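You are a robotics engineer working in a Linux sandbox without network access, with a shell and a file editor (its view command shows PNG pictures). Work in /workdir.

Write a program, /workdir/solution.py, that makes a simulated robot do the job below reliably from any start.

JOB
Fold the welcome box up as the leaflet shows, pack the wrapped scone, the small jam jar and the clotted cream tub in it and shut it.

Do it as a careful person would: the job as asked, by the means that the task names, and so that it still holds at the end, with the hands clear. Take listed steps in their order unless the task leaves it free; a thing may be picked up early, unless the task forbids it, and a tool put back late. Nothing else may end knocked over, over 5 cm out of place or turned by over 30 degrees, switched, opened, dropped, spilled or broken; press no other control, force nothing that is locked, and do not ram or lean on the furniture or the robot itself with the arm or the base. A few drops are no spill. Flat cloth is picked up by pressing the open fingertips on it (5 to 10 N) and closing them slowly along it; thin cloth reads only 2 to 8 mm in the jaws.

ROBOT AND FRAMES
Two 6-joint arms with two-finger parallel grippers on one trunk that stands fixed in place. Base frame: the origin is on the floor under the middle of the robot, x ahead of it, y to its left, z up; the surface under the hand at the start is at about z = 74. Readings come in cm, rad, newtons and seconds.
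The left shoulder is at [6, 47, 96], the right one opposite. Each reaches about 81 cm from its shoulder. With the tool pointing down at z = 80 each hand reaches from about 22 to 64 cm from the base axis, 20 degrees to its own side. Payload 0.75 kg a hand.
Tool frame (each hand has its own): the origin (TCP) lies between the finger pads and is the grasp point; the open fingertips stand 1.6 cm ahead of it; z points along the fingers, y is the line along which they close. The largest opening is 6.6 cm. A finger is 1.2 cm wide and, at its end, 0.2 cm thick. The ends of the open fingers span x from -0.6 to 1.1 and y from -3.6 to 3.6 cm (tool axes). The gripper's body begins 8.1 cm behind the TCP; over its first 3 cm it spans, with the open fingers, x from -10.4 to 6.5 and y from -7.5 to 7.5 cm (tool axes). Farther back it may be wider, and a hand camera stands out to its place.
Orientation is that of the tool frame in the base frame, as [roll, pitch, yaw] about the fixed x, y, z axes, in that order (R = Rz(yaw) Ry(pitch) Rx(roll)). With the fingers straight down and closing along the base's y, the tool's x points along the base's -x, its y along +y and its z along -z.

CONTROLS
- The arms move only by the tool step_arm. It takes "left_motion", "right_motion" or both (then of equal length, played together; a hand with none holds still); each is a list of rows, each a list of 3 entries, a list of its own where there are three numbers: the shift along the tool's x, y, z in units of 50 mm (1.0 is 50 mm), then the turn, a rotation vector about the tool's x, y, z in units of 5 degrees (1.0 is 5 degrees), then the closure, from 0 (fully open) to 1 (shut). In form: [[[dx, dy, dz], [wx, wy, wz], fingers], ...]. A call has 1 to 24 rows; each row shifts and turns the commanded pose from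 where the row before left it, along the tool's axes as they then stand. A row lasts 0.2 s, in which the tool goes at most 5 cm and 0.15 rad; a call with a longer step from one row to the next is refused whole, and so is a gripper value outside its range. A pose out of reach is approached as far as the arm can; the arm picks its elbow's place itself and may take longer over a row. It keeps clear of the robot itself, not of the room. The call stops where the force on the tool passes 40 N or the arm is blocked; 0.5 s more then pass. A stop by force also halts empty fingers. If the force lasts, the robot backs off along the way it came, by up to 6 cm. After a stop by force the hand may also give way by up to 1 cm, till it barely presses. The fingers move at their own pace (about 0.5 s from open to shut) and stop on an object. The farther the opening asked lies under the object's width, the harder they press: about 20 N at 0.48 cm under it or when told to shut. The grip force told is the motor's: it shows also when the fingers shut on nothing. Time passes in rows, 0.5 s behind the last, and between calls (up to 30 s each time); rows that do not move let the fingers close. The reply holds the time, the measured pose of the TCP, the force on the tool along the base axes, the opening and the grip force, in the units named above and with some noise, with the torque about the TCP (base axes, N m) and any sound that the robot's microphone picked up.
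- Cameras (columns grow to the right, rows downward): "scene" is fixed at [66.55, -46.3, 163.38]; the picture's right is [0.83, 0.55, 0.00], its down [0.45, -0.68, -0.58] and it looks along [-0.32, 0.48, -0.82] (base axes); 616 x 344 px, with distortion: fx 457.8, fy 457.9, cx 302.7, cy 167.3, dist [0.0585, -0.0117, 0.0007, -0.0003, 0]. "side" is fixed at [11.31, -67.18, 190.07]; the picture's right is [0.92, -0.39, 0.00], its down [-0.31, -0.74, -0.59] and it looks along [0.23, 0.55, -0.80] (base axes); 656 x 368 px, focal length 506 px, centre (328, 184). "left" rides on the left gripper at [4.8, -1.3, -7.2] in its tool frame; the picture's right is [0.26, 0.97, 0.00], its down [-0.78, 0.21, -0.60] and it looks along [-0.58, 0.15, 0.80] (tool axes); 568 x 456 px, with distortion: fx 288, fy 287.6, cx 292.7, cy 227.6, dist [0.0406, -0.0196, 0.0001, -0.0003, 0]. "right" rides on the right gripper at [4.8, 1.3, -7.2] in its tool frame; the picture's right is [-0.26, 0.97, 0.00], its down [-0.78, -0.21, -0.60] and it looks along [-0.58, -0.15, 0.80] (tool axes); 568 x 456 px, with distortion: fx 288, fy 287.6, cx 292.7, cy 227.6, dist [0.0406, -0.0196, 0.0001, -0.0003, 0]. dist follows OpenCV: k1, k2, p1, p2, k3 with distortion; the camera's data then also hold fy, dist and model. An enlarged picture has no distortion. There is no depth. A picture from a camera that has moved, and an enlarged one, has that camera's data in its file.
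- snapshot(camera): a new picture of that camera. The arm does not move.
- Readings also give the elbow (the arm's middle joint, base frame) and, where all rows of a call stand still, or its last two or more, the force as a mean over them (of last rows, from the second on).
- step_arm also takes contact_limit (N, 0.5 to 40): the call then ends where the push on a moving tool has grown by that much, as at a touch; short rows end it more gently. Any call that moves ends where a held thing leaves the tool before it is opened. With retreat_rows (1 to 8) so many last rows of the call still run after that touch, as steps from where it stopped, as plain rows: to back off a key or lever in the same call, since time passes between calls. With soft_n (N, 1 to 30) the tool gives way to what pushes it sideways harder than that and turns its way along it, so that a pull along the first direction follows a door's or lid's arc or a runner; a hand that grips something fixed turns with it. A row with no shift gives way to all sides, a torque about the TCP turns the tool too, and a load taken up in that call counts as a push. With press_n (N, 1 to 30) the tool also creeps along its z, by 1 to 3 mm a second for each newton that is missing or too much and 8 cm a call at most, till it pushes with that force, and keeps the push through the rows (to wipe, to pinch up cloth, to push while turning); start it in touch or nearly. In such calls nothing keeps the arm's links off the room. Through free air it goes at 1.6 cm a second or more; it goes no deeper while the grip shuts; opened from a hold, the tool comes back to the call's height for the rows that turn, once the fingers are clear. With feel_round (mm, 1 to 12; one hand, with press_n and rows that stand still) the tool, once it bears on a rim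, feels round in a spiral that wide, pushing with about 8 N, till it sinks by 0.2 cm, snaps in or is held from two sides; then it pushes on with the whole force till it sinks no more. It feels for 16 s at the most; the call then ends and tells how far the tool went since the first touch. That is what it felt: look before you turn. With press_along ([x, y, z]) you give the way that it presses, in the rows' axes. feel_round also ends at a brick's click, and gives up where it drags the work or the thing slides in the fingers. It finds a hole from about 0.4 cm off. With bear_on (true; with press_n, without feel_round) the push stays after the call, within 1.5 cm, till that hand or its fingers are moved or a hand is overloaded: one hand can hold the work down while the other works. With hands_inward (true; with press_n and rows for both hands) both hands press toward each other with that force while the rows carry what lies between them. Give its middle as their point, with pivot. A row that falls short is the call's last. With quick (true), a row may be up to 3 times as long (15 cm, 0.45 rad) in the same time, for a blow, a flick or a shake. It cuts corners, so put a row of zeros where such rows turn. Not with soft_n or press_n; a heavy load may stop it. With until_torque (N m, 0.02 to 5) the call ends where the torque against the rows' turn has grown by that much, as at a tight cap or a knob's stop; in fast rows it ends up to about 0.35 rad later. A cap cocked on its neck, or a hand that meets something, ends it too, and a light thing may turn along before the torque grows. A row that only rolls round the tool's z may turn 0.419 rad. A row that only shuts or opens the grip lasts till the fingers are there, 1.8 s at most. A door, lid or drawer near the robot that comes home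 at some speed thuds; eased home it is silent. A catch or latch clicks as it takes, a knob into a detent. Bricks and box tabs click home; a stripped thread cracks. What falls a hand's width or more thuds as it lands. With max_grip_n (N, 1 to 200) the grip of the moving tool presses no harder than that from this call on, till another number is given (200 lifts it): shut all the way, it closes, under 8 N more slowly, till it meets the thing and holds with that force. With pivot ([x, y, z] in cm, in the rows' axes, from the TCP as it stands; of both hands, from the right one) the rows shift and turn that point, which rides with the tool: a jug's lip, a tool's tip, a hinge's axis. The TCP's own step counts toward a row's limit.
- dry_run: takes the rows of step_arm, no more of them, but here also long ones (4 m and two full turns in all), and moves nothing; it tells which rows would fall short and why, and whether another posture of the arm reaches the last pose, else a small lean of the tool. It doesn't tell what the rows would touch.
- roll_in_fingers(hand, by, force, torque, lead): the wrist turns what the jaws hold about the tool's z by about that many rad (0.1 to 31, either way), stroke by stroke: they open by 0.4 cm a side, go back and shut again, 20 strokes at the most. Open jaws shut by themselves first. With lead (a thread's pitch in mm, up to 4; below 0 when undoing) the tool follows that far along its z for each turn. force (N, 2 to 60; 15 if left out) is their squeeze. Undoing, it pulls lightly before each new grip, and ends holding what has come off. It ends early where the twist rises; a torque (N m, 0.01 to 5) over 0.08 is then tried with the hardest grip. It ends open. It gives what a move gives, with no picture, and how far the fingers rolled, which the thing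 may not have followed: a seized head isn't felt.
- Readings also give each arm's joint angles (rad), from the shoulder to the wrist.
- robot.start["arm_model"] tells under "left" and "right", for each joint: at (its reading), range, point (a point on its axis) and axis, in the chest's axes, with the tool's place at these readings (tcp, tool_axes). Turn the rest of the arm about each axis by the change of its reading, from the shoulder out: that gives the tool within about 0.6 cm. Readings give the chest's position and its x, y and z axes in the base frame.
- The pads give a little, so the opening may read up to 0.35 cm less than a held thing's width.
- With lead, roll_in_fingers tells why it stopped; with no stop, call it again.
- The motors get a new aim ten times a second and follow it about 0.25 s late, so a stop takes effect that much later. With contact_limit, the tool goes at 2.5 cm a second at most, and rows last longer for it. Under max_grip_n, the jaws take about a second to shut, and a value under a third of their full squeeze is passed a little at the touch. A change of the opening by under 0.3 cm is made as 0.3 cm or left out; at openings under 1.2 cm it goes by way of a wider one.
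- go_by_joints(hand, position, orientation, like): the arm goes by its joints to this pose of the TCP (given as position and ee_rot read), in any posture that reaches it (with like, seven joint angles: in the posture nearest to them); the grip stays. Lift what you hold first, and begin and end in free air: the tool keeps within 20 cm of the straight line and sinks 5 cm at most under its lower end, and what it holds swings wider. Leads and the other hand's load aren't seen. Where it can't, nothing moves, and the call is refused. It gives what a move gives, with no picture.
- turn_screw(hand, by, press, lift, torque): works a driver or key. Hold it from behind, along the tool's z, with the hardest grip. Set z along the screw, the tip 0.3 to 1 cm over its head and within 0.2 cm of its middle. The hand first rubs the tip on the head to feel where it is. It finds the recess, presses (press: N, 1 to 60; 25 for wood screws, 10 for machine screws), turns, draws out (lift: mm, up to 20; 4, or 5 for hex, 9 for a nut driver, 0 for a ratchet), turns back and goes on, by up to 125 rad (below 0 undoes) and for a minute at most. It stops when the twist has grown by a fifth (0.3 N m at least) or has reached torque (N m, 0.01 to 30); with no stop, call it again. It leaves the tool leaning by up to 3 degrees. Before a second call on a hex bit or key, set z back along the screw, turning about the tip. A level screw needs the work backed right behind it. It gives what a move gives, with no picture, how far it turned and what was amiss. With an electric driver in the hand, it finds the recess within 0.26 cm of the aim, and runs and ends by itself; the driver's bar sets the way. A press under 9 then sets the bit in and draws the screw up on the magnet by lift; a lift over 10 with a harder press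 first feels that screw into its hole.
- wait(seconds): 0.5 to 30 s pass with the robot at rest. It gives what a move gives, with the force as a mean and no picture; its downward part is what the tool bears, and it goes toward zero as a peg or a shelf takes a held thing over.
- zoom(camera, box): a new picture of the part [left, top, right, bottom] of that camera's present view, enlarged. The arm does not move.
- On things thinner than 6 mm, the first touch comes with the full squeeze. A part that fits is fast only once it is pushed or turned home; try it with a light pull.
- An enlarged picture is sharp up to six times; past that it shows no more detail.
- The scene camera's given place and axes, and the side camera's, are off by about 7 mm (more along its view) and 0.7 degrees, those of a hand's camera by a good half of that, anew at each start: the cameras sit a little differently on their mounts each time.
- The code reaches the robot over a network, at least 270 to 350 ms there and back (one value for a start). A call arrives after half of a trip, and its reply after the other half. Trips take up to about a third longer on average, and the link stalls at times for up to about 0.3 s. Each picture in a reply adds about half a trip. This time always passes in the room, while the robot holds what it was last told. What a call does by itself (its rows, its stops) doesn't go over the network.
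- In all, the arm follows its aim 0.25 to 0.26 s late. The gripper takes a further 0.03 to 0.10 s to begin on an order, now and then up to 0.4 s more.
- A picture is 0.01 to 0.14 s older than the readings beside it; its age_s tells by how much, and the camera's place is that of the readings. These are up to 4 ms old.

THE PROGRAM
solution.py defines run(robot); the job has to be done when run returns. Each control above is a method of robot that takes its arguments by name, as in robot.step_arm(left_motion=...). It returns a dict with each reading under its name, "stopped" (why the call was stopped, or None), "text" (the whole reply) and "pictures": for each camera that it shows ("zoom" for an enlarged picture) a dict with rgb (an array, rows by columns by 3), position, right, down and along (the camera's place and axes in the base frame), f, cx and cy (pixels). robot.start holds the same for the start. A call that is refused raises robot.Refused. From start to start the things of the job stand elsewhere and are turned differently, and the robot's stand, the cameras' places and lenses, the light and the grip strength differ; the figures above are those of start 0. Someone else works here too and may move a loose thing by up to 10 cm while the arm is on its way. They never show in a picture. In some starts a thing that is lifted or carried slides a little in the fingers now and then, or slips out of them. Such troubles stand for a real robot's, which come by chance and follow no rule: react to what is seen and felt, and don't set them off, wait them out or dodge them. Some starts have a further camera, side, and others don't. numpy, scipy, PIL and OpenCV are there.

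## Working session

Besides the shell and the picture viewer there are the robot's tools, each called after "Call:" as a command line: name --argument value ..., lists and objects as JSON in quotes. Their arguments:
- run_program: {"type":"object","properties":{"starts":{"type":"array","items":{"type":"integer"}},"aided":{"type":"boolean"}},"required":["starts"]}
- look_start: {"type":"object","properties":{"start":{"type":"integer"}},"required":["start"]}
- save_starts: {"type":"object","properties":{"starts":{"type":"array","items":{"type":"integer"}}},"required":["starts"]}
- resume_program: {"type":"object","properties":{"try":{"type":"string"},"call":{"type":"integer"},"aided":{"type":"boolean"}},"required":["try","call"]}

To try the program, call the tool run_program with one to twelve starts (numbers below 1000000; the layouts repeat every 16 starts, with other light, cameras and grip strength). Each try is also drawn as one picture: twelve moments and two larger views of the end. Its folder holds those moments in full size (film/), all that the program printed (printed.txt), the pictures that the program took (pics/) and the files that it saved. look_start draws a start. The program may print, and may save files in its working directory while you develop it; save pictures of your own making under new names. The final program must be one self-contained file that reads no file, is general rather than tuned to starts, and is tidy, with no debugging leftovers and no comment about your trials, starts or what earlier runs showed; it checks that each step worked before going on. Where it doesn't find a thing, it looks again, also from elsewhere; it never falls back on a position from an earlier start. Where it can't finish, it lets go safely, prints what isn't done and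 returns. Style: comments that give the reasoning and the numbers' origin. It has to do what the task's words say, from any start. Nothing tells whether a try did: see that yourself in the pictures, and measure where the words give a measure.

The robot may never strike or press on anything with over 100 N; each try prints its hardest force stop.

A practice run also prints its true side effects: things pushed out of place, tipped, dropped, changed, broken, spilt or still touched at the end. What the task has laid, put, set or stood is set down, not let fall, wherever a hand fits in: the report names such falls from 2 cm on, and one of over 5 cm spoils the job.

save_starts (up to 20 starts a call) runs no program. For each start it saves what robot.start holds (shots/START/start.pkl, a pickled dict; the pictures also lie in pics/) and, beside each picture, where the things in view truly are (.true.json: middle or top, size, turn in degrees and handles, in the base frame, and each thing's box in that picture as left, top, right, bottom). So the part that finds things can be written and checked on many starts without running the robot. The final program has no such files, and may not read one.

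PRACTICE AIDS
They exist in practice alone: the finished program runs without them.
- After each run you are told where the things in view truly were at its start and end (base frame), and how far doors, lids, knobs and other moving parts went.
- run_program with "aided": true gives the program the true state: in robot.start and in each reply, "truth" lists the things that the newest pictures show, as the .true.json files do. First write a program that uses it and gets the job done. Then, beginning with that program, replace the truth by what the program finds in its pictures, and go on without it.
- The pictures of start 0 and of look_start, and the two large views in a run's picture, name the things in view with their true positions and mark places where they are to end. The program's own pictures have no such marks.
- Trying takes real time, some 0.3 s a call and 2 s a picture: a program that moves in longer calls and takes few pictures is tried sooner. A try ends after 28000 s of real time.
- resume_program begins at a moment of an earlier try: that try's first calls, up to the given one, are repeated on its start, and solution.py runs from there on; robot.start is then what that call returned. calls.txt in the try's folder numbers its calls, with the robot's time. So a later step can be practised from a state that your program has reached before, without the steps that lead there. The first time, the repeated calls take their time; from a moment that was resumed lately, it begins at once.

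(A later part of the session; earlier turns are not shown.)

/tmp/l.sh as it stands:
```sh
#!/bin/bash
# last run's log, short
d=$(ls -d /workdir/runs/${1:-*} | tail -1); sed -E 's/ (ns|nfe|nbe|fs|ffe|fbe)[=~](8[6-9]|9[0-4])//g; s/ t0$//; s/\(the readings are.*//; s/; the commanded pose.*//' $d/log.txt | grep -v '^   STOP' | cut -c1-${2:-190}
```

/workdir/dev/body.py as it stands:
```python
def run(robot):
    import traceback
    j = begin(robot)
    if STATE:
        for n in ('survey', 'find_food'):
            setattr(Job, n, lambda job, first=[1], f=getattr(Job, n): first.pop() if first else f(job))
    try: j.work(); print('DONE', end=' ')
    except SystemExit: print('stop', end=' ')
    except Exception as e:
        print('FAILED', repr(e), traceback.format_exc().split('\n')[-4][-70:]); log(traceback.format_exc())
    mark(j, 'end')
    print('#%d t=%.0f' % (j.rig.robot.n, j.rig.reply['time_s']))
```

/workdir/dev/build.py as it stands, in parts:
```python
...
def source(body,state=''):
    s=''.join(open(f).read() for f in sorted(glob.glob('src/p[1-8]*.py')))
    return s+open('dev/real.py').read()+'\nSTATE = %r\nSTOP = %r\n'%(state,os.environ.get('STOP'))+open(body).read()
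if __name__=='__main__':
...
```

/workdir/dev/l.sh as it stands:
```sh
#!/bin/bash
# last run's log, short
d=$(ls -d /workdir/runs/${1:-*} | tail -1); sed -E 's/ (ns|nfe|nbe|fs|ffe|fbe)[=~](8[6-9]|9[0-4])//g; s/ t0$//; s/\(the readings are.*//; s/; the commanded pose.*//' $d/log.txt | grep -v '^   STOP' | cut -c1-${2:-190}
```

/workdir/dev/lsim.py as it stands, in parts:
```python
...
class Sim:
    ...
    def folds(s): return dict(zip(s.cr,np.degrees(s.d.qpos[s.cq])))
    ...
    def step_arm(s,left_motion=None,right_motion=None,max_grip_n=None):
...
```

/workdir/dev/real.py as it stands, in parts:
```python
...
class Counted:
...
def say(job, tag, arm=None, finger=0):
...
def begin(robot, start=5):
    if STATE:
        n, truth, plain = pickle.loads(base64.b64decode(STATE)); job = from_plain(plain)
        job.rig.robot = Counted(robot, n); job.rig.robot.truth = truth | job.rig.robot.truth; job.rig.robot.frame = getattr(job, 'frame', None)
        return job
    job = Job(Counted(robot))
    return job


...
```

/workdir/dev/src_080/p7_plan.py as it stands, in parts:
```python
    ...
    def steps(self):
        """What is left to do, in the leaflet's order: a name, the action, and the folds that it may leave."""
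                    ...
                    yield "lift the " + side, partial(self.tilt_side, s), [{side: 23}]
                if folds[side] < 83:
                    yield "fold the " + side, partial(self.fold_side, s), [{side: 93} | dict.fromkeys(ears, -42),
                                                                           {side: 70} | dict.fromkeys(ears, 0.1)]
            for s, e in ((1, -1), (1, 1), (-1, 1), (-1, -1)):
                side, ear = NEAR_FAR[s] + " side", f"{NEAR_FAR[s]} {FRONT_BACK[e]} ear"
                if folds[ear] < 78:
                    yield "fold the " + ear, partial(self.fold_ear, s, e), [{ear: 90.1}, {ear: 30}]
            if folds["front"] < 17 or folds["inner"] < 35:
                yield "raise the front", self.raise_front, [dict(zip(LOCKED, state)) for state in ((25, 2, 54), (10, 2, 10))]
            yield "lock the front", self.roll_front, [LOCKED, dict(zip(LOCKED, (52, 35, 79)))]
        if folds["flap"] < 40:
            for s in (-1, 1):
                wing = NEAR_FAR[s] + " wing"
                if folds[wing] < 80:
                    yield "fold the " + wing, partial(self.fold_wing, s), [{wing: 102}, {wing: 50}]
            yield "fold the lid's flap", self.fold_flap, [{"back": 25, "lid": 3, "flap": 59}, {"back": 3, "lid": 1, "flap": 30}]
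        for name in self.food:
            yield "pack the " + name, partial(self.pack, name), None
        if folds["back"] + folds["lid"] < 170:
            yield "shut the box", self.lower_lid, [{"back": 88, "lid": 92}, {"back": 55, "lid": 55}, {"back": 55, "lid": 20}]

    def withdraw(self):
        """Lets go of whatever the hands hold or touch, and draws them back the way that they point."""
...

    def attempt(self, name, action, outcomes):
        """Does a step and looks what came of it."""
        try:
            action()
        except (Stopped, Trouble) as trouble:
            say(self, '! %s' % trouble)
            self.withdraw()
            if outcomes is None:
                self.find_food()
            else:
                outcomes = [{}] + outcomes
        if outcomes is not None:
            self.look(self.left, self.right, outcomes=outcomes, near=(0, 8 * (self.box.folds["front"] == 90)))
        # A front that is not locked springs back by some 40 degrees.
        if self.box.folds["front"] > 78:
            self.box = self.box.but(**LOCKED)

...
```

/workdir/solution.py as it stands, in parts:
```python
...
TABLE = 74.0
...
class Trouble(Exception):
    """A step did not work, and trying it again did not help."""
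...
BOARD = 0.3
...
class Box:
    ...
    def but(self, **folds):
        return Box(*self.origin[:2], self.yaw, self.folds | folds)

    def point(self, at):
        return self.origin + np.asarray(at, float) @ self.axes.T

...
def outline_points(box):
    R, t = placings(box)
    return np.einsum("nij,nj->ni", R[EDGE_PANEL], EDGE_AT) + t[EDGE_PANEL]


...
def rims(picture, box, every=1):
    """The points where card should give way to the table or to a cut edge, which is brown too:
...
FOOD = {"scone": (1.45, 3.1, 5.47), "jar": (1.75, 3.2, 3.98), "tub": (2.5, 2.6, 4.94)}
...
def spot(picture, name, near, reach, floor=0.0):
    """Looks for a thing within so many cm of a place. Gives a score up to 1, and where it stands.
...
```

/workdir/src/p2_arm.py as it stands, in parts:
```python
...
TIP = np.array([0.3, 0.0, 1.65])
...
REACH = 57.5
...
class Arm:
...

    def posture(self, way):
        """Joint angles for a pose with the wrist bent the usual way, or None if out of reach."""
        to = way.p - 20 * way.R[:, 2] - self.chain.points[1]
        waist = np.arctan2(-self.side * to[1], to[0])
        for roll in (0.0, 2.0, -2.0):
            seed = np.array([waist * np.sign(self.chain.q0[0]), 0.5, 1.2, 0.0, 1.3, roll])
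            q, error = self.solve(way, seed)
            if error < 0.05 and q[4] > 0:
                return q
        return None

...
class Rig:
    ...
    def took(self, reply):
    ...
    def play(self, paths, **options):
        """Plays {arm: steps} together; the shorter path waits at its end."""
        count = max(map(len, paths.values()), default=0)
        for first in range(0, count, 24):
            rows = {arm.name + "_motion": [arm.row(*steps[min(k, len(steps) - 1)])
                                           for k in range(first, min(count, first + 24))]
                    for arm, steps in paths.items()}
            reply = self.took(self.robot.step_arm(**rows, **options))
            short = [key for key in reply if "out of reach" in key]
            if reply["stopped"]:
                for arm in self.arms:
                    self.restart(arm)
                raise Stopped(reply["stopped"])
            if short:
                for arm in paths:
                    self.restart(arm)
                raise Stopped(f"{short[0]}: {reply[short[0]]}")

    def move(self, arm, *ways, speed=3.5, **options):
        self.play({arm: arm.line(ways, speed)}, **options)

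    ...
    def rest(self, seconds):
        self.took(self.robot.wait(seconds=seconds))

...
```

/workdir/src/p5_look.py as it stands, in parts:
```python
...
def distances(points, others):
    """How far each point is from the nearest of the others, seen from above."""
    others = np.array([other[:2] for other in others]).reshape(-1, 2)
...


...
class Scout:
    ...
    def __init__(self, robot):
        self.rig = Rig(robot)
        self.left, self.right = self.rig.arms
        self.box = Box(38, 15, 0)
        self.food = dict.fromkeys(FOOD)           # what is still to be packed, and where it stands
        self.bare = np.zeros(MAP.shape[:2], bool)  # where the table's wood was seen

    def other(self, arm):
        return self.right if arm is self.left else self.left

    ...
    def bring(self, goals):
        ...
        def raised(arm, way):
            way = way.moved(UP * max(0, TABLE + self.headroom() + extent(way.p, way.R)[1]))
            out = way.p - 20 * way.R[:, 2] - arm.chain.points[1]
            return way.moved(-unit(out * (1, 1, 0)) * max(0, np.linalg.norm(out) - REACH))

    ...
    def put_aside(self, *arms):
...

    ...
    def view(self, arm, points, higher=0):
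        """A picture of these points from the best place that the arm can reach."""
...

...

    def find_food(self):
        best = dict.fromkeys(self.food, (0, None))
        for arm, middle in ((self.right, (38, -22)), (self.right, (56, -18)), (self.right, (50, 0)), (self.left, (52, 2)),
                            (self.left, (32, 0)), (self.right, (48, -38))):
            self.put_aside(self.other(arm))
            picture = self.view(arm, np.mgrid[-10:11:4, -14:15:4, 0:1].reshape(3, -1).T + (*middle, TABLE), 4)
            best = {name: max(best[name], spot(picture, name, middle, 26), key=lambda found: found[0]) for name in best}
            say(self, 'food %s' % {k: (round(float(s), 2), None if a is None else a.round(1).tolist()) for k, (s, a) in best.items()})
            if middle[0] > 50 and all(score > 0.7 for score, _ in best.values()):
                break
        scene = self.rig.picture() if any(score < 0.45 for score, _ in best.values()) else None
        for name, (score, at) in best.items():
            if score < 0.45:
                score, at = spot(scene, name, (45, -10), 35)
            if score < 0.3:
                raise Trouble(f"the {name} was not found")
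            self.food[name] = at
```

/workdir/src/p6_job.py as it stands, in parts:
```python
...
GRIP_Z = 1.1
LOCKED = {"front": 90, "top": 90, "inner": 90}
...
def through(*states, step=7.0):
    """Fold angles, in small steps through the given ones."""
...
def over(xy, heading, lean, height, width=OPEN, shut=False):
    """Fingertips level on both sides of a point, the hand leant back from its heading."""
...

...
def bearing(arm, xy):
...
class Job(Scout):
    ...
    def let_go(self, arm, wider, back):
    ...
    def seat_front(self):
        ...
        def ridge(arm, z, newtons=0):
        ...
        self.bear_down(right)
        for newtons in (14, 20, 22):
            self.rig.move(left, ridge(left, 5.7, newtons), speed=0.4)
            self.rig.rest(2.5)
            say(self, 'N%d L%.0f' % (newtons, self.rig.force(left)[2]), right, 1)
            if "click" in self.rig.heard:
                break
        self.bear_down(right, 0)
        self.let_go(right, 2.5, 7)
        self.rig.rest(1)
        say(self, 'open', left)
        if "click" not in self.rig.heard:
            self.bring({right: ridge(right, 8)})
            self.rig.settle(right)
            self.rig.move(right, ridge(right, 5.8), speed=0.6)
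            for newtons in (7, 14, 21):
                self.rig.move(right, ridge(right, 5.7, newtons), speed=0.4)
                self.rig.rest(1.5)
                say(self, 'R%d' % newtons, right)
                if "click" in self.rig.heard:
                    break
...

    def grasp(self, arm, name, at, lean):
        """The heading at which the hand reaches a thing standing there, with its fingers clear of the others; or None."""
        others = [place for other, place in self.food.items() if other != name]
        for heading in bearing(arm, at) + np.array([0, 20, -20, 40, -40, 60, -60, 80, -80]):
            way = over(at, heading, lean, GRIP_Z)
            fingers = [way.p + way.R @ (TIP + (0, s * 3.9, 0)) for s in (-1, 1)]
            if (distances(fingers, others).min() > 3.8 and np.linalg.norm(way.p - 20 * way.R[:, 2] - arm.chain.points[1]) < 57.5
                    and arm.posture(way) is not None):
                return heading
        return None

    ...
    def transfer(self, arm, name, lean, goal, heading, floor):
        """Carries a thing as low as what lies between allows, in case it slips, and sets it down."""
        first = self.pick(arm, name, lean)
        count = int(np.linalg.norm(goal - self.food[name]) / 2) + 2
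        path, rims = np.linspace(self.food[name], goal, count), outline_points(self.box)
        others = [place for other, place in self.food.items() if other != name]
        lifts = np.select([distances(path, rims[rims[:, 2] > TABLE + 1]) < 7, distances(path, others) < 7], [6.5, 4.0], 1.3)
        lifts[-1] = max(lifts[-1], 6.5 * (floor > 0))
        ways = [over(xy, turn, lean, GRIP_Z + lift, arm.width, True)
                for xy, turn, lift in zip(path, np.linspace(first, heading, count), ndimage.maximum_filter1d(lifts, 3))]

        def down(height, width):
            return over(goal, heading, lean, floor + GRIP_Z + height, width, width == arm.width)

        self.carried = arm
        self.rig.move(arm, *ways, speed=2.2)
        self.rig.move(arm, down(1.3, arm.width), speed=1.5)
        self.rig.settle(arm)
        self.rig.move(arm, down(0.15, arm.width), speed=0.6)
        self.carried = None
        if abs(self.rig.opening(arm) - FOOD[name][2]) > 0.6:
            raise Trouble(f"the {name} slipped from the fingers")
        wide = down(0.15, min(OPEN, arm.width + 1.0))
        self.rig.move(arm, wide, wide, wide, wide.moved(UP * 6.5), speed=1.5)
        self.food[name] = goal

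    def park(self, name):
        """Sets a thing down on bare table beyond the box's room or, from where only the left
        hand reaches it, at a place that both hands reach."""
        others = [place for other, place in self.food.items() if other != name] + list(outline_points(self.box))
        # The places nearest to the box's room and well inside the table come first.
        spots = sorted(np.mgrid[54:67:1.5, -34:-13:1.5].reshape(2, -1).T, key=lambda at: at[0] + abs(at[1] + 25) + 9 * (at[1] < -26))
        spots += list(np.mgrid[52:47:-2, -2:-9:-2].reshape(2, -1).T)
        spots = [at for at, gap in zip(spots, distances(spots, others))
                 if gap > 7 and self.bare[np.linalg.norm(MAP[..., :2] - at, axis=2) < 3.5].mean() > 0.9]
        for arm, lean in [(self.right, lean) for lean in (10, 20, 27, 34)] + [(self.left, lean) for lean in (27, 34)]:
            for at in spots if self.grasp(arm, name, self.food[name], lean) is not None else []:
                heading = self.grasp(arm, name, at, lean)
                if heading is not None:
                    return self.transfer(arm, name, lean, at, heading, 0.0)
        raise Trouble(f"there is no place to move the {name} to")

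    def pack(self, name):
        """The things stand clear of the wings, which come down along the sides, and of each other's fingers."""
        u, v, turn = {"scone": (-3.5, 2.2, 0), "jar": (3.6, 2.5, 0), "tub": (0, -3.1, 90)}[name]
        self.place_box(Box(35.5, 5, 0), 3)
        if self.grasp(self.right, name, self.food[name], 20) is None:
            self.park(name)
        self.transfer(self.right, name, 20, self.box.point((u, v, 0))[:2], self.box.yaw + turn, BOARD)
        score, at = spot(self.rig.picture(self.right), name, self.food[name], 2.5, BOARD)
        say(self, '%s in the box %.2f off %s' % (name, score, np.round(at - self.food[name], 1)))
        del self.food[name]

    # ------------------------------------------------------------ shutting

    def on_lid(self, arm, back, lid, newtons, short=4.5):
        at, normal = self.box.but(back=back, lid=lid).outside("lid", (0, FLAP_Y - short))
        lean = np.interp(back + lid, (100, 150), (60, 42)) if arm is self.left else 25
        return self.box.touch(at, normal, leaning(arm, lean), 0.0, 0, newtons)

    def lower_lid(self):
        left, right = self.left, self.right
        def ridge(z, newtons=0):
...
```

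```bash
cd /workdir; python3 - <<'E'
def sub(p,a,b,n=1):
    s=open(p).read(); assert s.count(a)>=1,(p,a); open(p,'w').write(s.replace(a,b) if n==0 else s.replace(a,b,n))
J='src/p6_job.py'
sub(J,'''        self.let_go(right, 2.5, 7)
        self.rig.rest(1)
        say(self, 'open', left)
''','''        self.let_go(right, 2.5, 7)
        self.rig.move(left, ridge(left, 5.6, 22))
        self.rig.rest(2)
        say(self, 'open', left)
''')
sub(J,'''        others = [place for other, place in self.food.items() if other != name]
        for heading in bearing(arm, at) + np.array([0, 20, -20, 40, -40, 60, -60, 80, -80]):
            way = over(at, heading, lean, GRIP_Z)
            fingers = [way.p + way.R @ (TIP + (0, s * 3.9, 0)) for s in (-1, 1)]
            if (distances(fingers, others).min() > 3.8 and np.linalg.norm(way.p - 20 * way.R[:, 2] - arm.chain.points[1]) < 57.5
                    and arm.posture(way) is not None):
                return heading
''','''        for heading in bearing(arm, at) + np.array([0, 20, -20, 40, -40, 60, -60, 80, -80]):
            way = over(at, heading, lean, GRIP_Z)
            fingers = [way.p + way.R @ (TIP + (0, s * 3.9, 0)) for s in (-1, 1)]
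            if (distances(fingers, self.food_but(name)).min() > 3.8 and distances(fingers, self.walls()).min() > 1.2
                    and np.linalg.norm(arm.stretch(way)) < REACH and arm.posture(way) is not None):
                return heading
''')
sub(J,'''    def grasp(self, arm, name, at, lean):''','''    def food_but(self, name):
        return [place for other, place in self.food.items() if other != name]

    def walls(self):
        points = outline_points(self.box)
        return points[points[:, 2] > TABLE + 1]

    def grasp(self, arm, name, at, lean):''')
sub(J,'''        path, rims = np.linspace(self.food[name], goal, count), outline_points(self.box)
        others = [place for other, place in self.food.items() if other != name]
        lifts = np.select([distances(path, rims[rims[:, 2] > TABLE + 1]) < 7, distances(path, others) < 7], [6.5, 4.0], 1.3)
''','''        path = np.linspace(self.food[name], goal, count)
        lifts = np.select([distances(path, self.walls()) < 7, distances(path, self.food_but(name)) < 7], [6.5, 4.0], 1.3)
''')
sub(J,'''        others = [place for other, place in self.food.items() if other != name] + list(outline_points(self.box))
''','''        others = self.food_but(name) + list(outline_points(self.box))
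''')
s=open(J).read(); a=s.index("        if self.grasp(self.right, name, self.food[name], 20) is None:"); b=s.index("    # ------------------------------------------------------------ shutting")
s=s[:a]+'''        goal = self.box.point((u, v, 0))[:2]
        if np.linalg.norm(self.food[name] - goal) > 1.2:
            leans = [lean for lean in (20, 27, 34) if self.grasp(self.right, name, self.food[name], lean) is not None]
            if not leans:
                self.park(name)
            self.transfer(self.right, name, 20, goal, self.box.yaw + turn, BOARD)
            score, at = spot(self.rig.picture(self.right), name, goal, 2.5, BOARD)
            say(self, '%s in the box %.2f off %s' % (name, score, np.round(at - goal, 1)))
            if score < 0.5 or np.linalg.norm(at - goal) > 1.2:
                raise Trouble(f"the {name} is not in its place")
        self.packed.add(name)

'''+s[b:]
s=s.replace('''            leans = [lean for lean in (20, 27, 34) if self.grasp(self.right, name, self.food[name], lean) is not None]
            if not leans:
''','''            if self.grasp(self.right, name, self.food[name], 20) is None:
''')
open(J,'w').write(s)
A='src/p2_arm.py'
sub(A,'''    def posture(self, way):''','''    def stretch(self, way):
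        """From the shoulder to the wrist."""
        return way.p - 20 * way.R[:, 2] - self.chain.points[1]

    def posture(self, way):''')
sub(A,"        to = way.p - 20 * way.R[:, 2] - self.chain.points[1]\n","        to = self.stretch(way)\n")
sub(A,'''            reply = self.took(self.robot.step_arm(**rows, **options))
''','''            try:
                reply = self.took(self.robot.step_arm(**rows, **options))
            except self.robot.Refused as refusal:
                reply = {"stopped": str(refusal)}
''')
L='src/p5_look.py'
sub(L,"            out = way.p - 20 * way.R[:, 2] - arm.chain.points[1]\n","            out = arm.stretch(way)\n")
sub(L,"        self.food = dict.fromkeys(FOOD)           # what is still to be packed, and where it stands\n","        self.food = dict.fromkeys(FOOD)           # where the things stand\n        self.packed = set()\n")
s=open(L).read(); a=s.index("    def find_food(self):")
s=s[:a]+'''    def find_food(self):
        """Looks over the table, and into the box, for what is not packed yet."""
        best = {name: (0, None) for name in FOOD if name not in self.packed}
        views = [(self.right, (38, -22)), (self.right, (56, -18)), (self.right, (50, 0)), (self.left, (52, 2)), (self.left, (32, 0)), (self.right, (48, -38))]
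        if self.box.folds["front"] == 90:
            views.insert(0, (self.right, self.box.origin[:2]))
        for arm, middle in views:
            self.put_aside(self.other(arm))
            picture = self.view(arm, np.mgrid[-10:11:4, -14:15:4, 0:1].reshape(3, -1).T + (*middle, TABLE), 4)
            best = {name: max(best[name], spot(picture, name, middle, 26), key=lambda found: found[0]) for name in best}
            say(self, 'food %s' % {k: (round(float(s), 2), None if a is None else a.round(1).tolist()) for k, (s, a) in best.items()})
            # The second view also shows the table where things are put by.
            if middle[0] > 50 and all(score > 0.7 for score, _ in best.values()):
                break
        scene = self.rig.picture() if any(score < 0.5 for score, _ in best.values()) else None
        for name, (score, at) in best.items():
            if score < 0.5:
                score, at = spot(scene, name, (45, -10), 35)
            if score < 0.3:
                raise Trouble(f"the {name} was not found")
            self.food[name] = at
'''
open(L,'w').write(s)
P='src/p7_plan.py'
sub(P,'''        for name in self.food:
            yield "pack the " + name, partial(self.pack, name), None
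''','''        for name in FOOD:
            if name not in self.packed:
                yield "pack the " + name, partial(self.pack, name), None
''')
s=open(P).read(); a=s.index("    def attempt(self")
s=s[:a]+'''    def persist(self, action, *args, **options):
        """Does something that does no harm when it is repeated, such as looking, until it goes through."""
        for _ in range(2):
            with suppress(Stopped, Trouble):
                return action(*args, **options)
            say(self, '! again')
            self.withdraw()
        return action(*args, **options)

    def attempt(self, name, action, outcomes):
        """Does a step and looks what came of it."""
        try:
            action()
        except (Stopped, Trouble) as trouble:
            say(self, '! %s' % trouble)
            self.withdraw()
            if outcomes is None:
                self.persist(self.find_food)
            outcomes = [{}] + (outcomes or [])
        if outcomes is not None:
            self.persist(self.look, self.left, self.right, outcomes=outcomes, near=(0, 8 * (self.box.folds["front"] == 90)))
        # A front that is not locked springs back by some 40 degrees.
        if self.box.folds["front"] > 78:
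            self.box = self.box.but(**LOCKED)

    def work(self):
        self.persist(self.survey)
        self.persist(self.find_food)
        tries = Counter()
        while step := next(self.steps(), None):
            tries[step[0]] += 1
            if tries[step[0]] > 7:
                raise Trouble("could not " + step[0])
            self.attempt(*step)
'''
s=s.replace('if folds["front"] < 17 or folds["inner"] < 35:','if folds["front"] < 17 or folds["top"] + folds["inner"] < 44:')
open(P,'w').write(s)
sub('dev/real.py',"job.rig.robot = Counted(robot, n);","job.__dict__.setdefault('packed', set()); job.rig.robot = Counted(robot, n);")
E
python3 dev/build.py dev/body.py; python3 -c "
import ast;ast.parse(open('/workdir/solution.py').read())"; cp -r src dev/src_083
```

```text
(no output)
```

Call:
run_program --starts '[4,10,15,2]' --aided true

```text
start 4: the program ran to its end; ended at 1829 s after 826 calls; force stops 0; side effects: none; picture: runs/083_start4/film.png
truly, at the start (base frame, cm): welcome box middle [41.1, 24.1, 74.1], turned 16.0 degrees; wrapped scone middle [30.9, -1.5, 75.5], turned 19.0 degrees; welcome box inside top [41.1, 24.2, 74.3], turned 16.0 degrees; small jam jar middle [62.6, 9.2, 75.6], turned 138.0 degrees; clotted cream tub middle [43.9, -12.1, 75.3], turned 118.0 degrees; welcome box left front ear middle [33.2, 10.6, 74.1], turned to -0.0 degrees (shut 90.0, open 0.0); welcome box inner wall middle [45.7, 8.0, 74.1], turned to -0.0 degrees (shut 90.0, open 0.0); welcome box wall top middle [44.9, 10.8, 74.1], turned to -0.0 degrees (shut 90.0, open 0.0); welcome box left side middle [30.2, 21.0, 74.1], turned to -0.0 degrees (shut 90.0, open 0.0); welcome box front wall middle [44.1, 13.7, 74.1],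 turned to -0.0 degrees (shut 90.0, open 0.0); welcome box left back ear middle [27.3, 31.3, 74.1], turned to 0.0 degrees (shut 90.0, open 0.0); welcome box back wall middle [38.2, 34.5, 74.1], turned to -0.0 degrees (shut 90.0, open 0.0); welcome box right side middle [52.0, 27.2, 74.1], turned to -0.0 degrees (shut 90.0, open 0.0); welcome box right back ear middle [49.1, 37.5, 74.1], turned to 0.0 degrees (shut 90.0, open 0.0); welcome box right front ear middle [54.9, 16.8, 74.1], turned to -0.0 degrees (shut 90.0, open 0.0); welcome box left lid wing middle [25.4, 41.9, 74.1], turned to 0.0 degrees (shut 90.0, open 0.0)
truly, at the end (base frame, cm): welcome box middle [35.8, 3.6, 74.1], turned 1.0 degrees; wrapped scone middle [32.1, 6.0, 75.8], turned -42.0 degrees; welcome box inside top [35.8, 3.8, 74.3], turned 1.0 degrees; small jam jar middle [39.3, 6.1, 75.9], turned 80.0 degrees; clotted cream tub middle [35.6, 0.3, 75.6], turned 165.0 degrees; welcome box wall top middle [35.9, -4.3, 79.5], turned to 78.9 degrees (shut 90.0, open 0.0); welcome box left front ear middle [30.2, -4.3, 76.8], turned to 89.6 degrees (shut 90.0, open 0.0); welcome box inner wall middle [35.9, -3.9, 77.0], turned to 100.2 degrees (shut 90.0, open 0.0); welcome box lid flap middle [35.9, -3.4, 77.0], turned to 86.6 degrees (shut 90.0, open 0.0); welcome box front wall middle [35.9, -4.6, 76.8], turned to 89.6 degrees (shut 90.0, open 0.0); welcome box left lid wing middle [28.0, 3.9, 77.3], turned to 101.1 degrees (shut 90.0, open 0.0); welcome box left side middle [27.2, 3.5, 76.8], turned to 90.6 degrees (shut 90.0, open 0.0); welcome box lid middle [35.8, 4.3, 79.3], turned to 93.2 degrees (shut 90.0, open 0.0); welcome box right front ear middle [41.6, -4.2, 76.8], turned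 to 89.6 degrees (shut 90.0, open 0.0); welcome box left back ear middle [30.1, 11.4, 76.8], turned to 89.5 degrees (shut 90.0, open 0.0); welcome box right lid wing middle [43.7, 4.1, 77.3], turned to 100.7 degrees (shut 90.0, open 0.0)
truly, parts that move: welcome box left front ear turns from 90 (shut) to 0 (open) degrees: -0 at the start, -74.6 to 154.4 on the way, 89.6 at the end; welcome box inner wall turns from 90 (shut) to 0 (open) degrees: -0 at the start, -0 to 140 on the way, 100.2 at the end; welcome box wall top turns from 90 (shut) to 0 (open) degrees: -0 at the start, -0 to 80.2 on the way, 78.9 at the end; welcome box left side turns from 90 (shut) to 0 (open) degrees: -0 at the start, -0 to 159.8 on the way, 90.6 at the end; welcome box front wall turns from 90 (shut) to 0 (open) degrees: -0 at the start, -0 to 90.6 on the way, 89.6 at the end; welcome box left back ear turns from 90 (shut) to 0 (open) degrees: 0 at the start, -74.6 to 153.9 on the way, 89.5 at the end; welcome box back wall turns from 90 (shut) to 0 (open) degrees: -0 at the start, -2.4 to 90.5 on the way, 87.7 at the end; welcome box right side turns from 90 (shut) to 0 (open) degrees: -0 at the start, -0 to 160.9 on the way, 90.9 at the end
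  #467 lock the front ! stopped in row 4 (right hand): the held thing left the tool; the commanded pose is now t
  #493 lock the front ! stopped in row 4 (right hand): the held thing left the tool; the commanded pose is now t
  #518 lock the front ! stopped in row 4 (right hand): the held thing left the tool; the commanded pose is now t
  #703 pack the scone ! the scone is not in its place
  #751 pack the jar ! the jar is not in its place
DONE #826 t=1828

start 10: the program ran to its end; ended at 1600 s after 744 calls; force stops 1, the hardest at 40 N; side effects: none; picture: runs/083_start10/film.png
truly, at the start (base frame, cm): welcome box middle [46.8, 7.2, 74.1], turned 12.0 degrees; wrapped scone middle [45.0, -20.7, 75.5], turned -175.0 degrees; welcome box inside top [46.8, 7.4, 74.3], turned 12.0 degrees; small jam jar middle [34.2, -26.5, 75.6], turned 109.0 degrees; clotted cream tub middle [65.6, -10.0, 75.3], turned -94.0 degrees; welcome box left side middle [35.8, 4.9, 74.1], turned to -0.0 degrees (shut 90.0, open 0.0); welcome box left back ear middle [33.6, 15.4, 74.1], turned to 0.0 degrees (shut 90.0, open 0.0); welcome box left front ear middle [38.0, -5.6, 74.1], turned to -0.0 degrees (shut 90.0, open 0.0); welcome box back wall middle [44.6, 17.8, 74.1], turned to -0.0 degrees (shut 90.0, open 0.0); welcome box front wall middle [49.1, -3.4, 74.1], turned to -0.0 degrees (shut 90.0, open 0.0); welcome box wall top middle [49.7, -6.3, 74.1], turned to -0.0 degrees (shut 90.0, open 0.0); welcome box left lid wing middle [32.4, 26.1, 74.1], turned to 0.0 degrees (shut 90.0, open 0.0); welcome box inner wall middle [50.3, -9.2, 74.1], turned to -0.0 degrees (shut 90.0, open 0.0); welcome box lid middle [42.5, 27.9, 74.1], turned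 to 0.0 degrees (shut 90.0, open 0.0); welcome box right side middle [57.9, 9.5, 74.1], turned to -0.0 degrees (shut 90.0, open 0.0); welcome box right back ear middle [55.7, 20.1, 74.1], turned to 0.0 degrees (shut 90.0, open 0.0)
truly, at the end (base frame, cm): welcome box middle [35.6, 4.1, 74.1], turned 0.0 degrees; wrapped scone middle [32.0, 6.4, 75.8], turned 150.0 degrees; welcome box inside top [35.6, 4.3, 74.3], turned 0.0 degrees; small jam jar middle [39.3, 6.5, 75.9], turned 77.0 degrees; clotted cream tub middle [65.6, -10.0, 75.3], turned -94.0 degrees; welcome box lid flap middle [35.8, 31.3, 84.8], turned to 60.9 degrees (shut 90.0, open 0.0); welcome box left back ear middle [30.0, 12.1, 76.7], turned to 87.1 degrees (shut 90.0, open 0.0); welcome box left side middle [27.1, 4.2, 76.8], turned to 91.3 degrees (shut 90.0, open 0.0); welcome box left lid wing middle [28.0, 23.7, 81.4], turned to 102.9 degrees (shut 90.0, open 0.0); welcome box back wall middle [35.7, 14.7, 75.3], turned to 24.5 degrees (shut 90.0, open 0.0); welcome box wall top middle [35.6, -3.7, 79.5], turned to 84.1 degrees (shut 90.0, open 0.0); welcome box left front ear middle [29.9, -3.7, 76.7], turned to 89.6 degrees (shut 90.0, open 0.0); welcome box right back ear middle [41.3, 11.9, 76.7], turned to 91.2 degrees (shut 90.0, open 0.0); welcome box lid middle [35.8, 24.1, 79.5], turned to -0.3 degrees (shut 90.0, open 0.0); welcome box right lid wing middle [43.5, 23.6, 81.4], turned to 103.1 degrees (shut 90.0, open 0.0); welcome box inner wall middle [35.6, -3.3, 76.9], turned to 95.1 degrees (shut 90.0, open 0.0)
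truly, parts that move: welcome box left side turns from 90 (shut) to 0 (open) degrees: -0 at the start, -0.1 to 160.3 on the way, 91.3 at the end; welcome box left back ear turns from 90 (shut) to 0 (open) degrees: 0 at the start, -76.1 to 153.1 on the way, 87.1 at the end; welcome box left front ear turns from 90 (shut) to 0 (open) degrees: -0 at the start, -76.2 to 151.1 on the way, 89.6 at the end; welcome box back wall turns from 90 (shut) to 0 (open) degrees: -0 at the start, -3.1 to 25 on the way, 24.5 at the end; welcome box front wall turns from 90 (shut) to 0 (open) degrees: -0 at the start, -0.2 to 90.6 on the way, 89.5 at the end; welcome box wall top turns from 90 (shut) to 0 (open) degrees: -0 at the start, -0 to 84.3 on the way, 84.1 at the end; welcome box left lid wing turns from 90 (shut) to 0 (open) degrees: 0 at the start, 0 to 172 on the way, 102.9 at the end; welcome box inner wall turns from 90 (shut) to 0 (open) degrees: -0 at the start, -0 to 140.3 on the way, 95.1 at the end
  #161 lift the far side ! stopped in row 6 (left hand): the held thing left the tool; the commanded pose is now th
  #446 lock the front ! left hand out of reach, approached as far as the arm can: row 3 (row 3: the arm would me
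  #475 fold the near wing ! stopped in row 2 (right hand): the force on the tool passed its limit at 40 N (the readi
  #623 pack the jar ! the right hand cannot reach [39.0, 7.0, 77.0]
  #639 pack the tub ! there is no place to move the tub to
  #654 pack the tub ! there is no place to move the tub to
  #669 pack the tub ! there is no place to move the tub to
  #684 pack the tub ! there is no place to move the tub to
  #699 pack the tub ! there is no place to move the tub to
  #714 pack the tub ! there is no place to move the tub to
  #729 pack the tub ! there is no place to move the tub to
FAILED Trouble('could not pack the tub')   File "solution.py", line 1725, in work
#744 t=1599

start 15: the program ran to its end; ended at 664 s after 305 calls; force stops 0; side effects: none; picture: runs/083_start15/film.png
truly, at the start (base frame, cm): welcome box middle [47.4, 28.8, 74.1], turned 17.0 degrees; wrapped scone middle [50.6, -2.9, 75.5], turned 67.0 degrees; welcome box inside top [47.3, 28.9, 74.3], turned 17.0 degrees; small jam jar middle [34.4, -7.2, 75.6], turned -163.0 degrees; clotted cream tub middle [59.3, 3.1, 75.3], turned 13.0 degrees; welcome box left side middle [36.5, 25.5, 74.1], turned to -0.0 degrees (shut 90.0, open 0.0); welcome box left front ear middle [39.6, 15.2, 74.1], turned to -0.0 degrees (shut 90.0, open 0.0); welcome box left back ear middle [33.5, 35.8, 74.1], turned to 0.0 degrees (shut 90.0, open 0.0); welcome box back wall middle [44.3, 39.1, 74.1], turned to -0.0 degrees (shut 90.0, open 0.0); welcome box front wall middle [50.4, 18.4, 74.1], turned to -0.0 degrees (shut 90.0, open 0.0); welcome box inner wall middle [52.1, 12.7, 74.1], turned to -0.0 degrees (shut 90.0, open 0.0); welcome box wall top middle [51.3,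 15.5, 74.1], turned to -0.0 degrees (shut 90.0, open 0.0); welcome box right side middle [58.2, 32.0, 74.1], turned to -0.0 degrees (shut 90.0, open 0.0); welcome box left lid wing middle [31.4, 46.4, 74.1], turned to 0.0 degrees (shut 90.0, open 0.0); welcome box right back ear middle [55.1, 42.3, 74.1], turned to 0.0 degrees (shut 90.0, open 0.0); welcome box lid middle [41.3, 49.0, 74.1], turned to 0.0 degrees (shut 90.0, open 0.0)
truly, at the end (base frame, cm): welcome box middle [34.5, 4.3, 74.2], turned 26.0 degrees; wrapped scone middle [54.5, -25.1, 75.5], turned 46.0 degrees; welcome box inside top [34.4, 4.5, 74.3], turned 26.0 degrees; small jam jar middle [54.1, -18.0, 75.6], turned 174.0 degrees; clotted cream tub middle [59.6, 2.5, 75.3], turned 18.0 degrees; welcome box left front ear middle [29.8, -9.4, 76.8], turned to -34.2 degrees (shut 90.0, open 0.0); welcome box wall top middle [40.6, -8.0, 74.2], turned to 0.9 degrees (shut 90.0, open 0.0); welcome box inner wall middle [41.9, -10.7, 74.3], turned to 0.9 degrees (shut 90.0, open 0.0); welcome box front wall middle [39.3, -5.4, 74.2], turned to 0.3 degrees (shut 90.0, open 0.0); welcome box left side middle [26.7, 0.5, 76.8], turned to 90.2 degrees (shut 90.0, open 0.0); welcome box right front ear middle [49.3, -0.4, 75.0], turned to -0.5 degrees (shut 90.0, open 0.0); welcome box right lid wing middle [34.2, 28.1, 74.2], turned to 0.1 degrees (shut 90.0, open 0.0); welcome box right side middle [44.5, 9.3, 75.0], turned to 19.4 degrees (shut 90.0, open 0.0); welcome box left back ear middle [21.0, 9.4, 76.8], turned to -24.3 degrees (shut 90.0, open 0.0); welcome box right back ear middle [39.8, 18.9, 75.0], turned to -1.3 degrees (shut 90.0, open 0.0); welcome box lid middle [25.2, 23.3, 74.2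], turned to 0.1 degrees (shut 90.0, open 0.0)
truly, parts that move: welcome box left side turns from 90 (shut) to 0 (open) degrees: -0 at the start, -0.7 to 159.5 on the way, 90.2 at the end; welcome box left front ear turns from 90 (shut) to 0 (open) degrees: -0 at the start, -73.6 to 0.3 on the way, -34.2 at the end; welcome box left back ear turns from 90 (shut) to 0 (open) degrees: 0 at the start, -73.6 to 12 on the way, -24.3 at the end; welcome box back wall turns from 90 (shut) to 0 (open) degrees: -0 at the start, -2 to 0.2 on the way, -0.1 at the end; welcome box front wall turns from 90 (shut) to 0 (open) degrees: -0 at the start, -0 to 0.8 on the way, 0.3 at the end; welcome box inner wall turns from 90 (shut) to 0 (open) degrees: -0 at the start, -0 to 0.9 on the way, 0.9 at the end; welcome box wall top turns from 90 (shut) to 0 (open) degrees: -0 at the start, -0 to 0.9 on the way, 0.9 at the end; welcome box right side turns from 90 (shut) to 0 (open) degrees: -0 at the start, -0 to 46.6 on the way, 19.4 at the end
  #243 fold the far side ! the left hand cannot reach [25.0, 4.0, 85.0]
  #252 fold the far side ! the left hand cannot reach [25.0, 4.0, 85.0]
  #261 fold the far side ! the left hand cannot reach [25.0, 4.0, 85.0]
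  #270 fold the far side ! the left hand cannot reach [25.0, 4.0, 85.0]
  #279 fold the far side ! the left hand cannot reach [25.0, 4.0, 85.0]
  #288 fold the far side ! the left hand cannot reach [25.0, 4.0, 85.0]
  #297 fold the far side ! the left hand cannot reach [25.0, 4.0, 85.0]
FAILED Trouble('could not fold the far side')   File "solution.py", line 1725, in work
#305 t=663

start 2: the program ran to its end; ended at 1599 s after 736 calls; force stops 0; side effects: none; picture: runs/083_start2/film.png
truly, at the start (base frame, cm): welcome box middle [28.7, 6.4, 74.1], turned -5.0 degrees; wrapped scone middle [40.0, -20.4, 75.5], turned -115.0 degrees; welcome box inside top [28.7, 6.6, 74.3], turned -5.0 degrees; small jam jar middle [48.3, -20.1, 75.6], turned 114.0 degrees; clotted cream tub middle [42.8, -34.6, 75.3], turned -106.0 degrees; welcome box right side middle [40.0, 5.4, 74.1], turned to -0.0 degrees (shut 90.0, open 0.0); welcome box right front ear middle [39.0, -5.3, 74.1], turned to -0.0 degrees (shut 90.0, open 0.0); welcome box front wall middle [27.7, -4.4, 74.1], turned to -0.0 degrees (shut 90.0, open 0.0); welcome box right back ear middle [40.9, 16.2, 74.1], turned to 0.0 degrees (shut 90.0, open 0.0); welcome box back wall middle [29.6, 17.2, 74.1], turned to -0.0 degrees (shut 90.0, open 0.0); welcome box wall top middle [27.5, -7.4, 74.1], turned to -0.0 degrees (shut 90.0, open 0.0); welcome box inner wall middle [27.2, -10.3, 74.1], turned to -0.0 degrees (shut 90.0, open 0.0); welcome box left side middle [17.4, 7.4, 74.1], turned to -0.0 degrees (shut 90.0, open 0.0); welcome box left front ear middle [16.5, -3.3, 74.1], turned to -0.0 degrees (shut 90.0, open 0.0); welcome box left back ear middle [18.3, 18.1,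 74.1], turned to 0.0 degrees (shut 90.0, open 0.0); welcome box right lid wing middle [40.7, 26.9, 74.1], turned to 0.0 degrees (shut 90.0, open 0.0)
truly, at the end (base frame, cm): welcome box middle [35.4, 2.5, 74.1], turned -2.0 degrees; wrapped scone middle [31.7, 4.7, 75.8], turned -154.0 degrees; welcome box inside top [35.4, 2.7, 74.3], turned -2.0 degrees; small jam jar middle [38.9, 4.6, 75.9], turned 84.0 degrees; clotted cream tub middle [35.4, -0.8, 75.6], turned -37.0 degrees; welcome box wall top middle [35.1, -5.3, 79.5], turned to 87.5 degrees (shut 90.0, open 0.0); welcome box left front ear middle [29.4, -5.1, 76.7], turned to 89.6 degrees (shut 90.0, open 0.0); welcome box front wall middle [35.1, -5.6, 76.8], turned to 89.5 degrees (shut 90.0, open 0.0); welcome box inner wall middle [35.1, -4.9, 76.9], turned to 91.7 degrees (shut 90.0, open 0.0); welcome box lid flap middle [35.1, -4.5, 76.6], turned to 85.1 degrees (shut 90.0, open 0.0); welcome box left side middle [26.8, 2.8, 76.8], turned to 91.4 degrees (shut 90.0, open 0.0); welcome box left lid wing middle [27.6, 3.3, 77.1], turned to 100.8 degrees (shut 90.0, open 0.0); welcome box lid middle [35.4, 3.2, 79.1], turned to 94.6 degrees (shut 90.0, open 0.0); welcome box right front ear middle [40.8, -5.5, 76.8], turned to 89.6 degrees (shut 90.0, open 0.0); welcome box right lid wing middle [43.2, 2.7, 77.1], turned to 101.7 degrees (shut 90.0, open 0.0); welcome box right side middle [44.0, 2.2, 76.8], turned to 90.9 degrees (shut 90.0, open 0.0)
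truly, parts that move: welcome box right side turns from 90 (shut) to 0 (open) degrees: -0 at the start, -0 to 160.8 on the way, 90.9 at the end; welcome box right front ear turns from 90 (shut) to 0 (open) degrees: -0 at the start, -78.1 to 157 on the way, 89.6 at the end; welcome box front wall turns from 90 (shut) to 0 (open) degrees: -0 at the start, -0 to 90.6 on the way, 89.5 at the end; welcome box right back ear turns from 90 (shut) to 0 (open) degrees: 0 at the start, -78 to 153.8 on the way, 89.5 at the end; welcome box back wall turns from 90 (shut) to 0 (open) degrees: -0 at the start, -2.3 to 90.5 on the way, 87.8 at the end; welcome box wall top turns from 90 (shut) to 0 (open) degrees: -0 at the start, -0 to 87.8 on the way, 87.5 at the end; welcome box inner wall turns from 90 (shut) to 0 (open) degrees: -0 at the start, -0 to 140 on the way, 91.7 at the end; welcome box left side turns from 90 (shut) to 0 (open) degrees: -0 at the start, -0 to 159.6 on the way, 91.4 at the end
  #58 move the jar out of the way ! the fingers missed the jar
  #612 pack the jar ! the right hand cannot reach [39.0, 7.0, 77.0]
DONE #736 t=1598
```

```bash
cd /workdir
echo == 4; dev/l.sh 083_start4 170 | awk '/lock the front/{p=1} /fold the near wing/{exit} p' | grep -v " g[01] " | head -50
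```

```text
== 4
[449 t=1002] lock the front
  #456 look 0.76 err(0.15 0.33 -0.4) 
  #466 g2 tip[2.39, -5.32, 4.06] F[-7, -7, 7] w3.44 box(37.6 -5.6 1.4) front=90 top=10 inner=120
  #467 ! stopped in row 4 (right hand): the held thing left the tool
  #477 look 0.59 err(0.08 0.06 -0.6) top+33 inner-33
  => box(37.8 -4.5 1.5) front=52 inner=78
[477 t=1063] lock the front
  #483 look 0.68 err(0.42 -0.06 -0.5) top+34 inner-32
  #493 ! stopped in row 4 (right hand): the held thing left the tool
  #503 look 0.76 err(0.16 0.13 0.2) top+28 inner-27
  => box(38.0 -3.2 1.8) front=52 top=7 inner=81
[503 t=1120] lock the front
  #509 look 0.67 err(0.30 -0.05 -0.1) top+29 inner-26
  #518 ! stopped in row 4 (right hand): the held thing left the tool
  #528 look 0.79 err(0.08 0.19 -0.3) front-3 top+28 inner-26
  => box(38.0 -2.3 2.5) front=52 top=7 inner=81
[528 t=1177] lock the front
  #539 look 0.75 err(0.09 0.06 -0.2) top+28 inner-26
  #544 look 0.67 err(0.35 0.08 -0.6) top+28 inner-26
  #554 g4 tip[2.41, -6.2, 2.9] F[-7, -7, 5] w2.12 box(37.6 -5.6 0.8) front=90 top=17 inner=137
  #555 g12 tip[2.39, -6.77, 2.52] F[-7, -7, 4] w1.49 box(37.6 -5.6 0.8) front=90 top=36 inner=130
  #556 squeezed tip[2.4, -7.03, 2.47] F[-7, -7, 6] w1.22 box(37.6 -5.6 0.8) front=91 top=44 inner=127
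   SOUND heard: click, click
  #564 N14 L23 tip[2.01, -7.43, 1.33] F[4, 0, 6] w0.92 box(37.6 -5.5 0.8) front=90 top=80 inner=100
  #568 open tip[-6.24, -7.51, 5.64] F[-4, 8, 30] w0.00 box(37.4 -5.7 0.6) front=90 top=79 inner=100
  #576 look 0.70 err(0.22 0.31 -0.2) top+11 inner-10
  => box(37.4 -5.7 0.6) front=90 top=79 inner=100
```

```bash
cd /workdir; echo == 4; dev/l.sh 083_start4 200 | awk '/pack the scone/{p=1} p' | sed -E 's/front=90 top=[0-9]+ inner=[0-9]+ //' | grep -v "food {" | head -40; echo == 15;  dev/l.sh 083_start15 170 | awk '/^\[2[5-9]/{exit} 1' | grep -v "food {" | tail -32
```

```text
== 4
[689 t=1547] pack the scone
  #693 scone 1.00 off [-0.2 -0.1] 
  #703 scone in the box 0.43 off [-0.3  0. ] 
  #703 ! the scone is not in its place 
  #723 look 0.75 err(0.10 -0.08 -0.7) top+11 inner-10
  => box(35.3 3.8 0.7) front~90 top=79 inner=100 back=25 flap=58 nw=101 fw=101
[723 t=1610] pack the scone
  => box(35.3 3.8 0.7) front~90 top=79 inner=100 back=25 flap=58 nw=101 fw=101
[723 t=1610] pack the jar
  #727 jar 0.89 off [0.  0.2] 
  #741 jar 0.93 off [ 0.1 -0. ] 
  #751 jar in the box 0.48 off [-0.1  0.2] 
  #751 ! the jar is not in its place 
  #767 look 0.73 err(0.15 -0.06 -0.5) top+11 inner-10
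  => box(35.3 3.8 0.5) back=25 flap=58 nw=101 fw=101
[767 t=1699] pack the jar
  => box(35.3 3.8 0.5) back=25 flap=58 nw=101 fw=101
[767 t=1699] pack the tub
  #770 tub 0.98 off [-0.  -0.1] 
  #780 tub in the box 0.82 off [-0.  -0.1] 
  => box(35.3 3.9 0.6) back=24 flap=58 nw~101 fw~101
[780 t=1724] shut the box
  #788 look 0.71 err(0.09 -0.20 -0.2) top+11 inner-10
  #802 look 0.48 err(0.18 0.07 -0.4) top+11 inner-10 flap-5
  #805 took tip[3.12, -3.03, 10.39] F[11, 14, -1] w6.59 box(35.3 4.0 0.6) back=90 lid=67 flap=58 nw=101 fw=101
  #808 behind tip[1.3, 8.9, 4.1] F[-8, 7, 4] w5.02 box(35.3 3.9 0.6) back=90 lid=66 flap=58 nw~101 fw=101
  #809 near tip[3.27, -8.22, 10.32] F[-11, -15, 0] w5.33 box(35.3 3.9 0.3) back=90 lid=67 flap=58 nw~101 fw=101
  #810 bent tip[3.05, -5.42, 8.9] F[11, 9, -2] w3.38 box(35.4 3.6 0.5) back=90 lid=66 flap=126 nw~101 fw=101
  #811 bent tip[3.11, -5.78, 6.55] F[2, 0, 6] w3.44 box(35.3 3.5 0.4) back=90 lid=74 flap=125 nw~101 fw=101
  #812 in tip[3.13, -2.97, 8.43] F[-9, -8, 3] w6.61 box(35.3 3.5 0.4) back=89 lid=77 flap=96 nw~101 fw=101
  #813 l84 tip[3.05, -3.56, 6.56] F[3, 3, 4] w6.61 box(35.3 3.5 0.4) back=90 lid=85 flap=94 nw~101 fw=101
  #814 l89 tip[3.06, -3.65, 5.55] F[2, 2, 5] w6.61 box(35.3 3.5 0.7) back=90 lid=90 flap=90 nw~101 fw=101
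  #815 l91 tip[3.06, -3.7, 5.12] F[2, 3, 5] w6.61 box(35.3 3.5 0.7) back=90 lid=92 flap=88 nw~101 fw=101
  #816 l92 tip[3.05, -3.69, 5.09] F[-2, -2, 6] w6.61 box(35.3 3.5 0.7) back=90 lid=92 flap=88 nw~101 fw=101
  #818 free 
  #826 look 0.66 err(0.11 0.21 -0.7) top+11 inner-10 flap-33
  => box(35.3 3.5 0.7) back~88 lid=93 flap=87 nw=101 fw=101
== 15
[54 t=97] move the jar out of the way
  #58 jar 0.93 off [-0.3 -0.2] 
  => box(46.6 28.9 16.8) 
[67 t=120] calibrate the arms
  #69 look 0.85 err(0.02 -0.16 0.0) 
  #87 look 0.88 err(0.16 0.10 0.2) 
  #134 views [11, 11] 
  #134 misfits [1.1 0.9 1.1 1.2 1.1 1.1 1.  0.7 1.1 1.  1.5 1.7 1.2 1.  1.2 0.6 0.9 1.3
 0.6 0.9 1.4 1.5] 
  #153 look 0.93 err(-0.10 0.01 0.0) 
  => box(39.2 5.2 -0.9) 
[153 t=285] lift the near side
  #159 missed tip[-13.42, 9.52, 0.34] F[-9, 9, 17] w4.75 box(39.5 5.1 -0.9) 
  #163 look 0.88 err(-0.11 0.09 0.1) 
  #171 tilted tip[-8.58, 9.54, 0.66] F[-12, 11, 5] w4.69 box(40.3 5.0 -1.8) ns=47 nbe=12
  #180 look 0.92 err(-0.09 -0.05 -0.2) 
  => box(40.2 4.9 -1.8) ns=24 nbe=2
[180 t=349] fold the near side
  #185 look 0.87 err(-0.12 0.08 0.1) 
  #197 held tip[-5.58, 2.76, 1.57] F[-3, -2, 16] w6.51 box(40.2 4.8 -2.5) ns=160 nfe=-74 nbe=-74
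  #207 look 0.88 err(0.01 -0.09 0.1) 
  => box(40.2 4.9 -2.5) nfe=-40 nbe=-40
[207 t=412] lift the far side
  #218 look 0.88 err(0.00 0.13 0.4) 
  #226 tilted tip[8.92, 9.82, 0.78] F[3, -1, 4] w4.66 box(35.3 4.9 1.1) back=-2 nfe~-40 nbe=-40 fs=46 fbe=4 t1
  #235 look 0.10 err(2.41 -8.34 -15.5) nfe-6 nbe-15
  #242 look 0.81 err(0.00 0.10 0.1) nfe-6 nbe-16
  => box(34.0 4.6 26.3) nfe=-34 nbe~-24 fs=19
[242 t=500] fold the far side
  #243 ! the left hand cannot reach [25.0, 4.0, 85.0] 
  #251 look 0.84 err(0.03 0.10 0.4) nfe-5 nbe-16
  => box(34.0 4.6 26.3) nfe=-34 nbe=-24 fs=19
```

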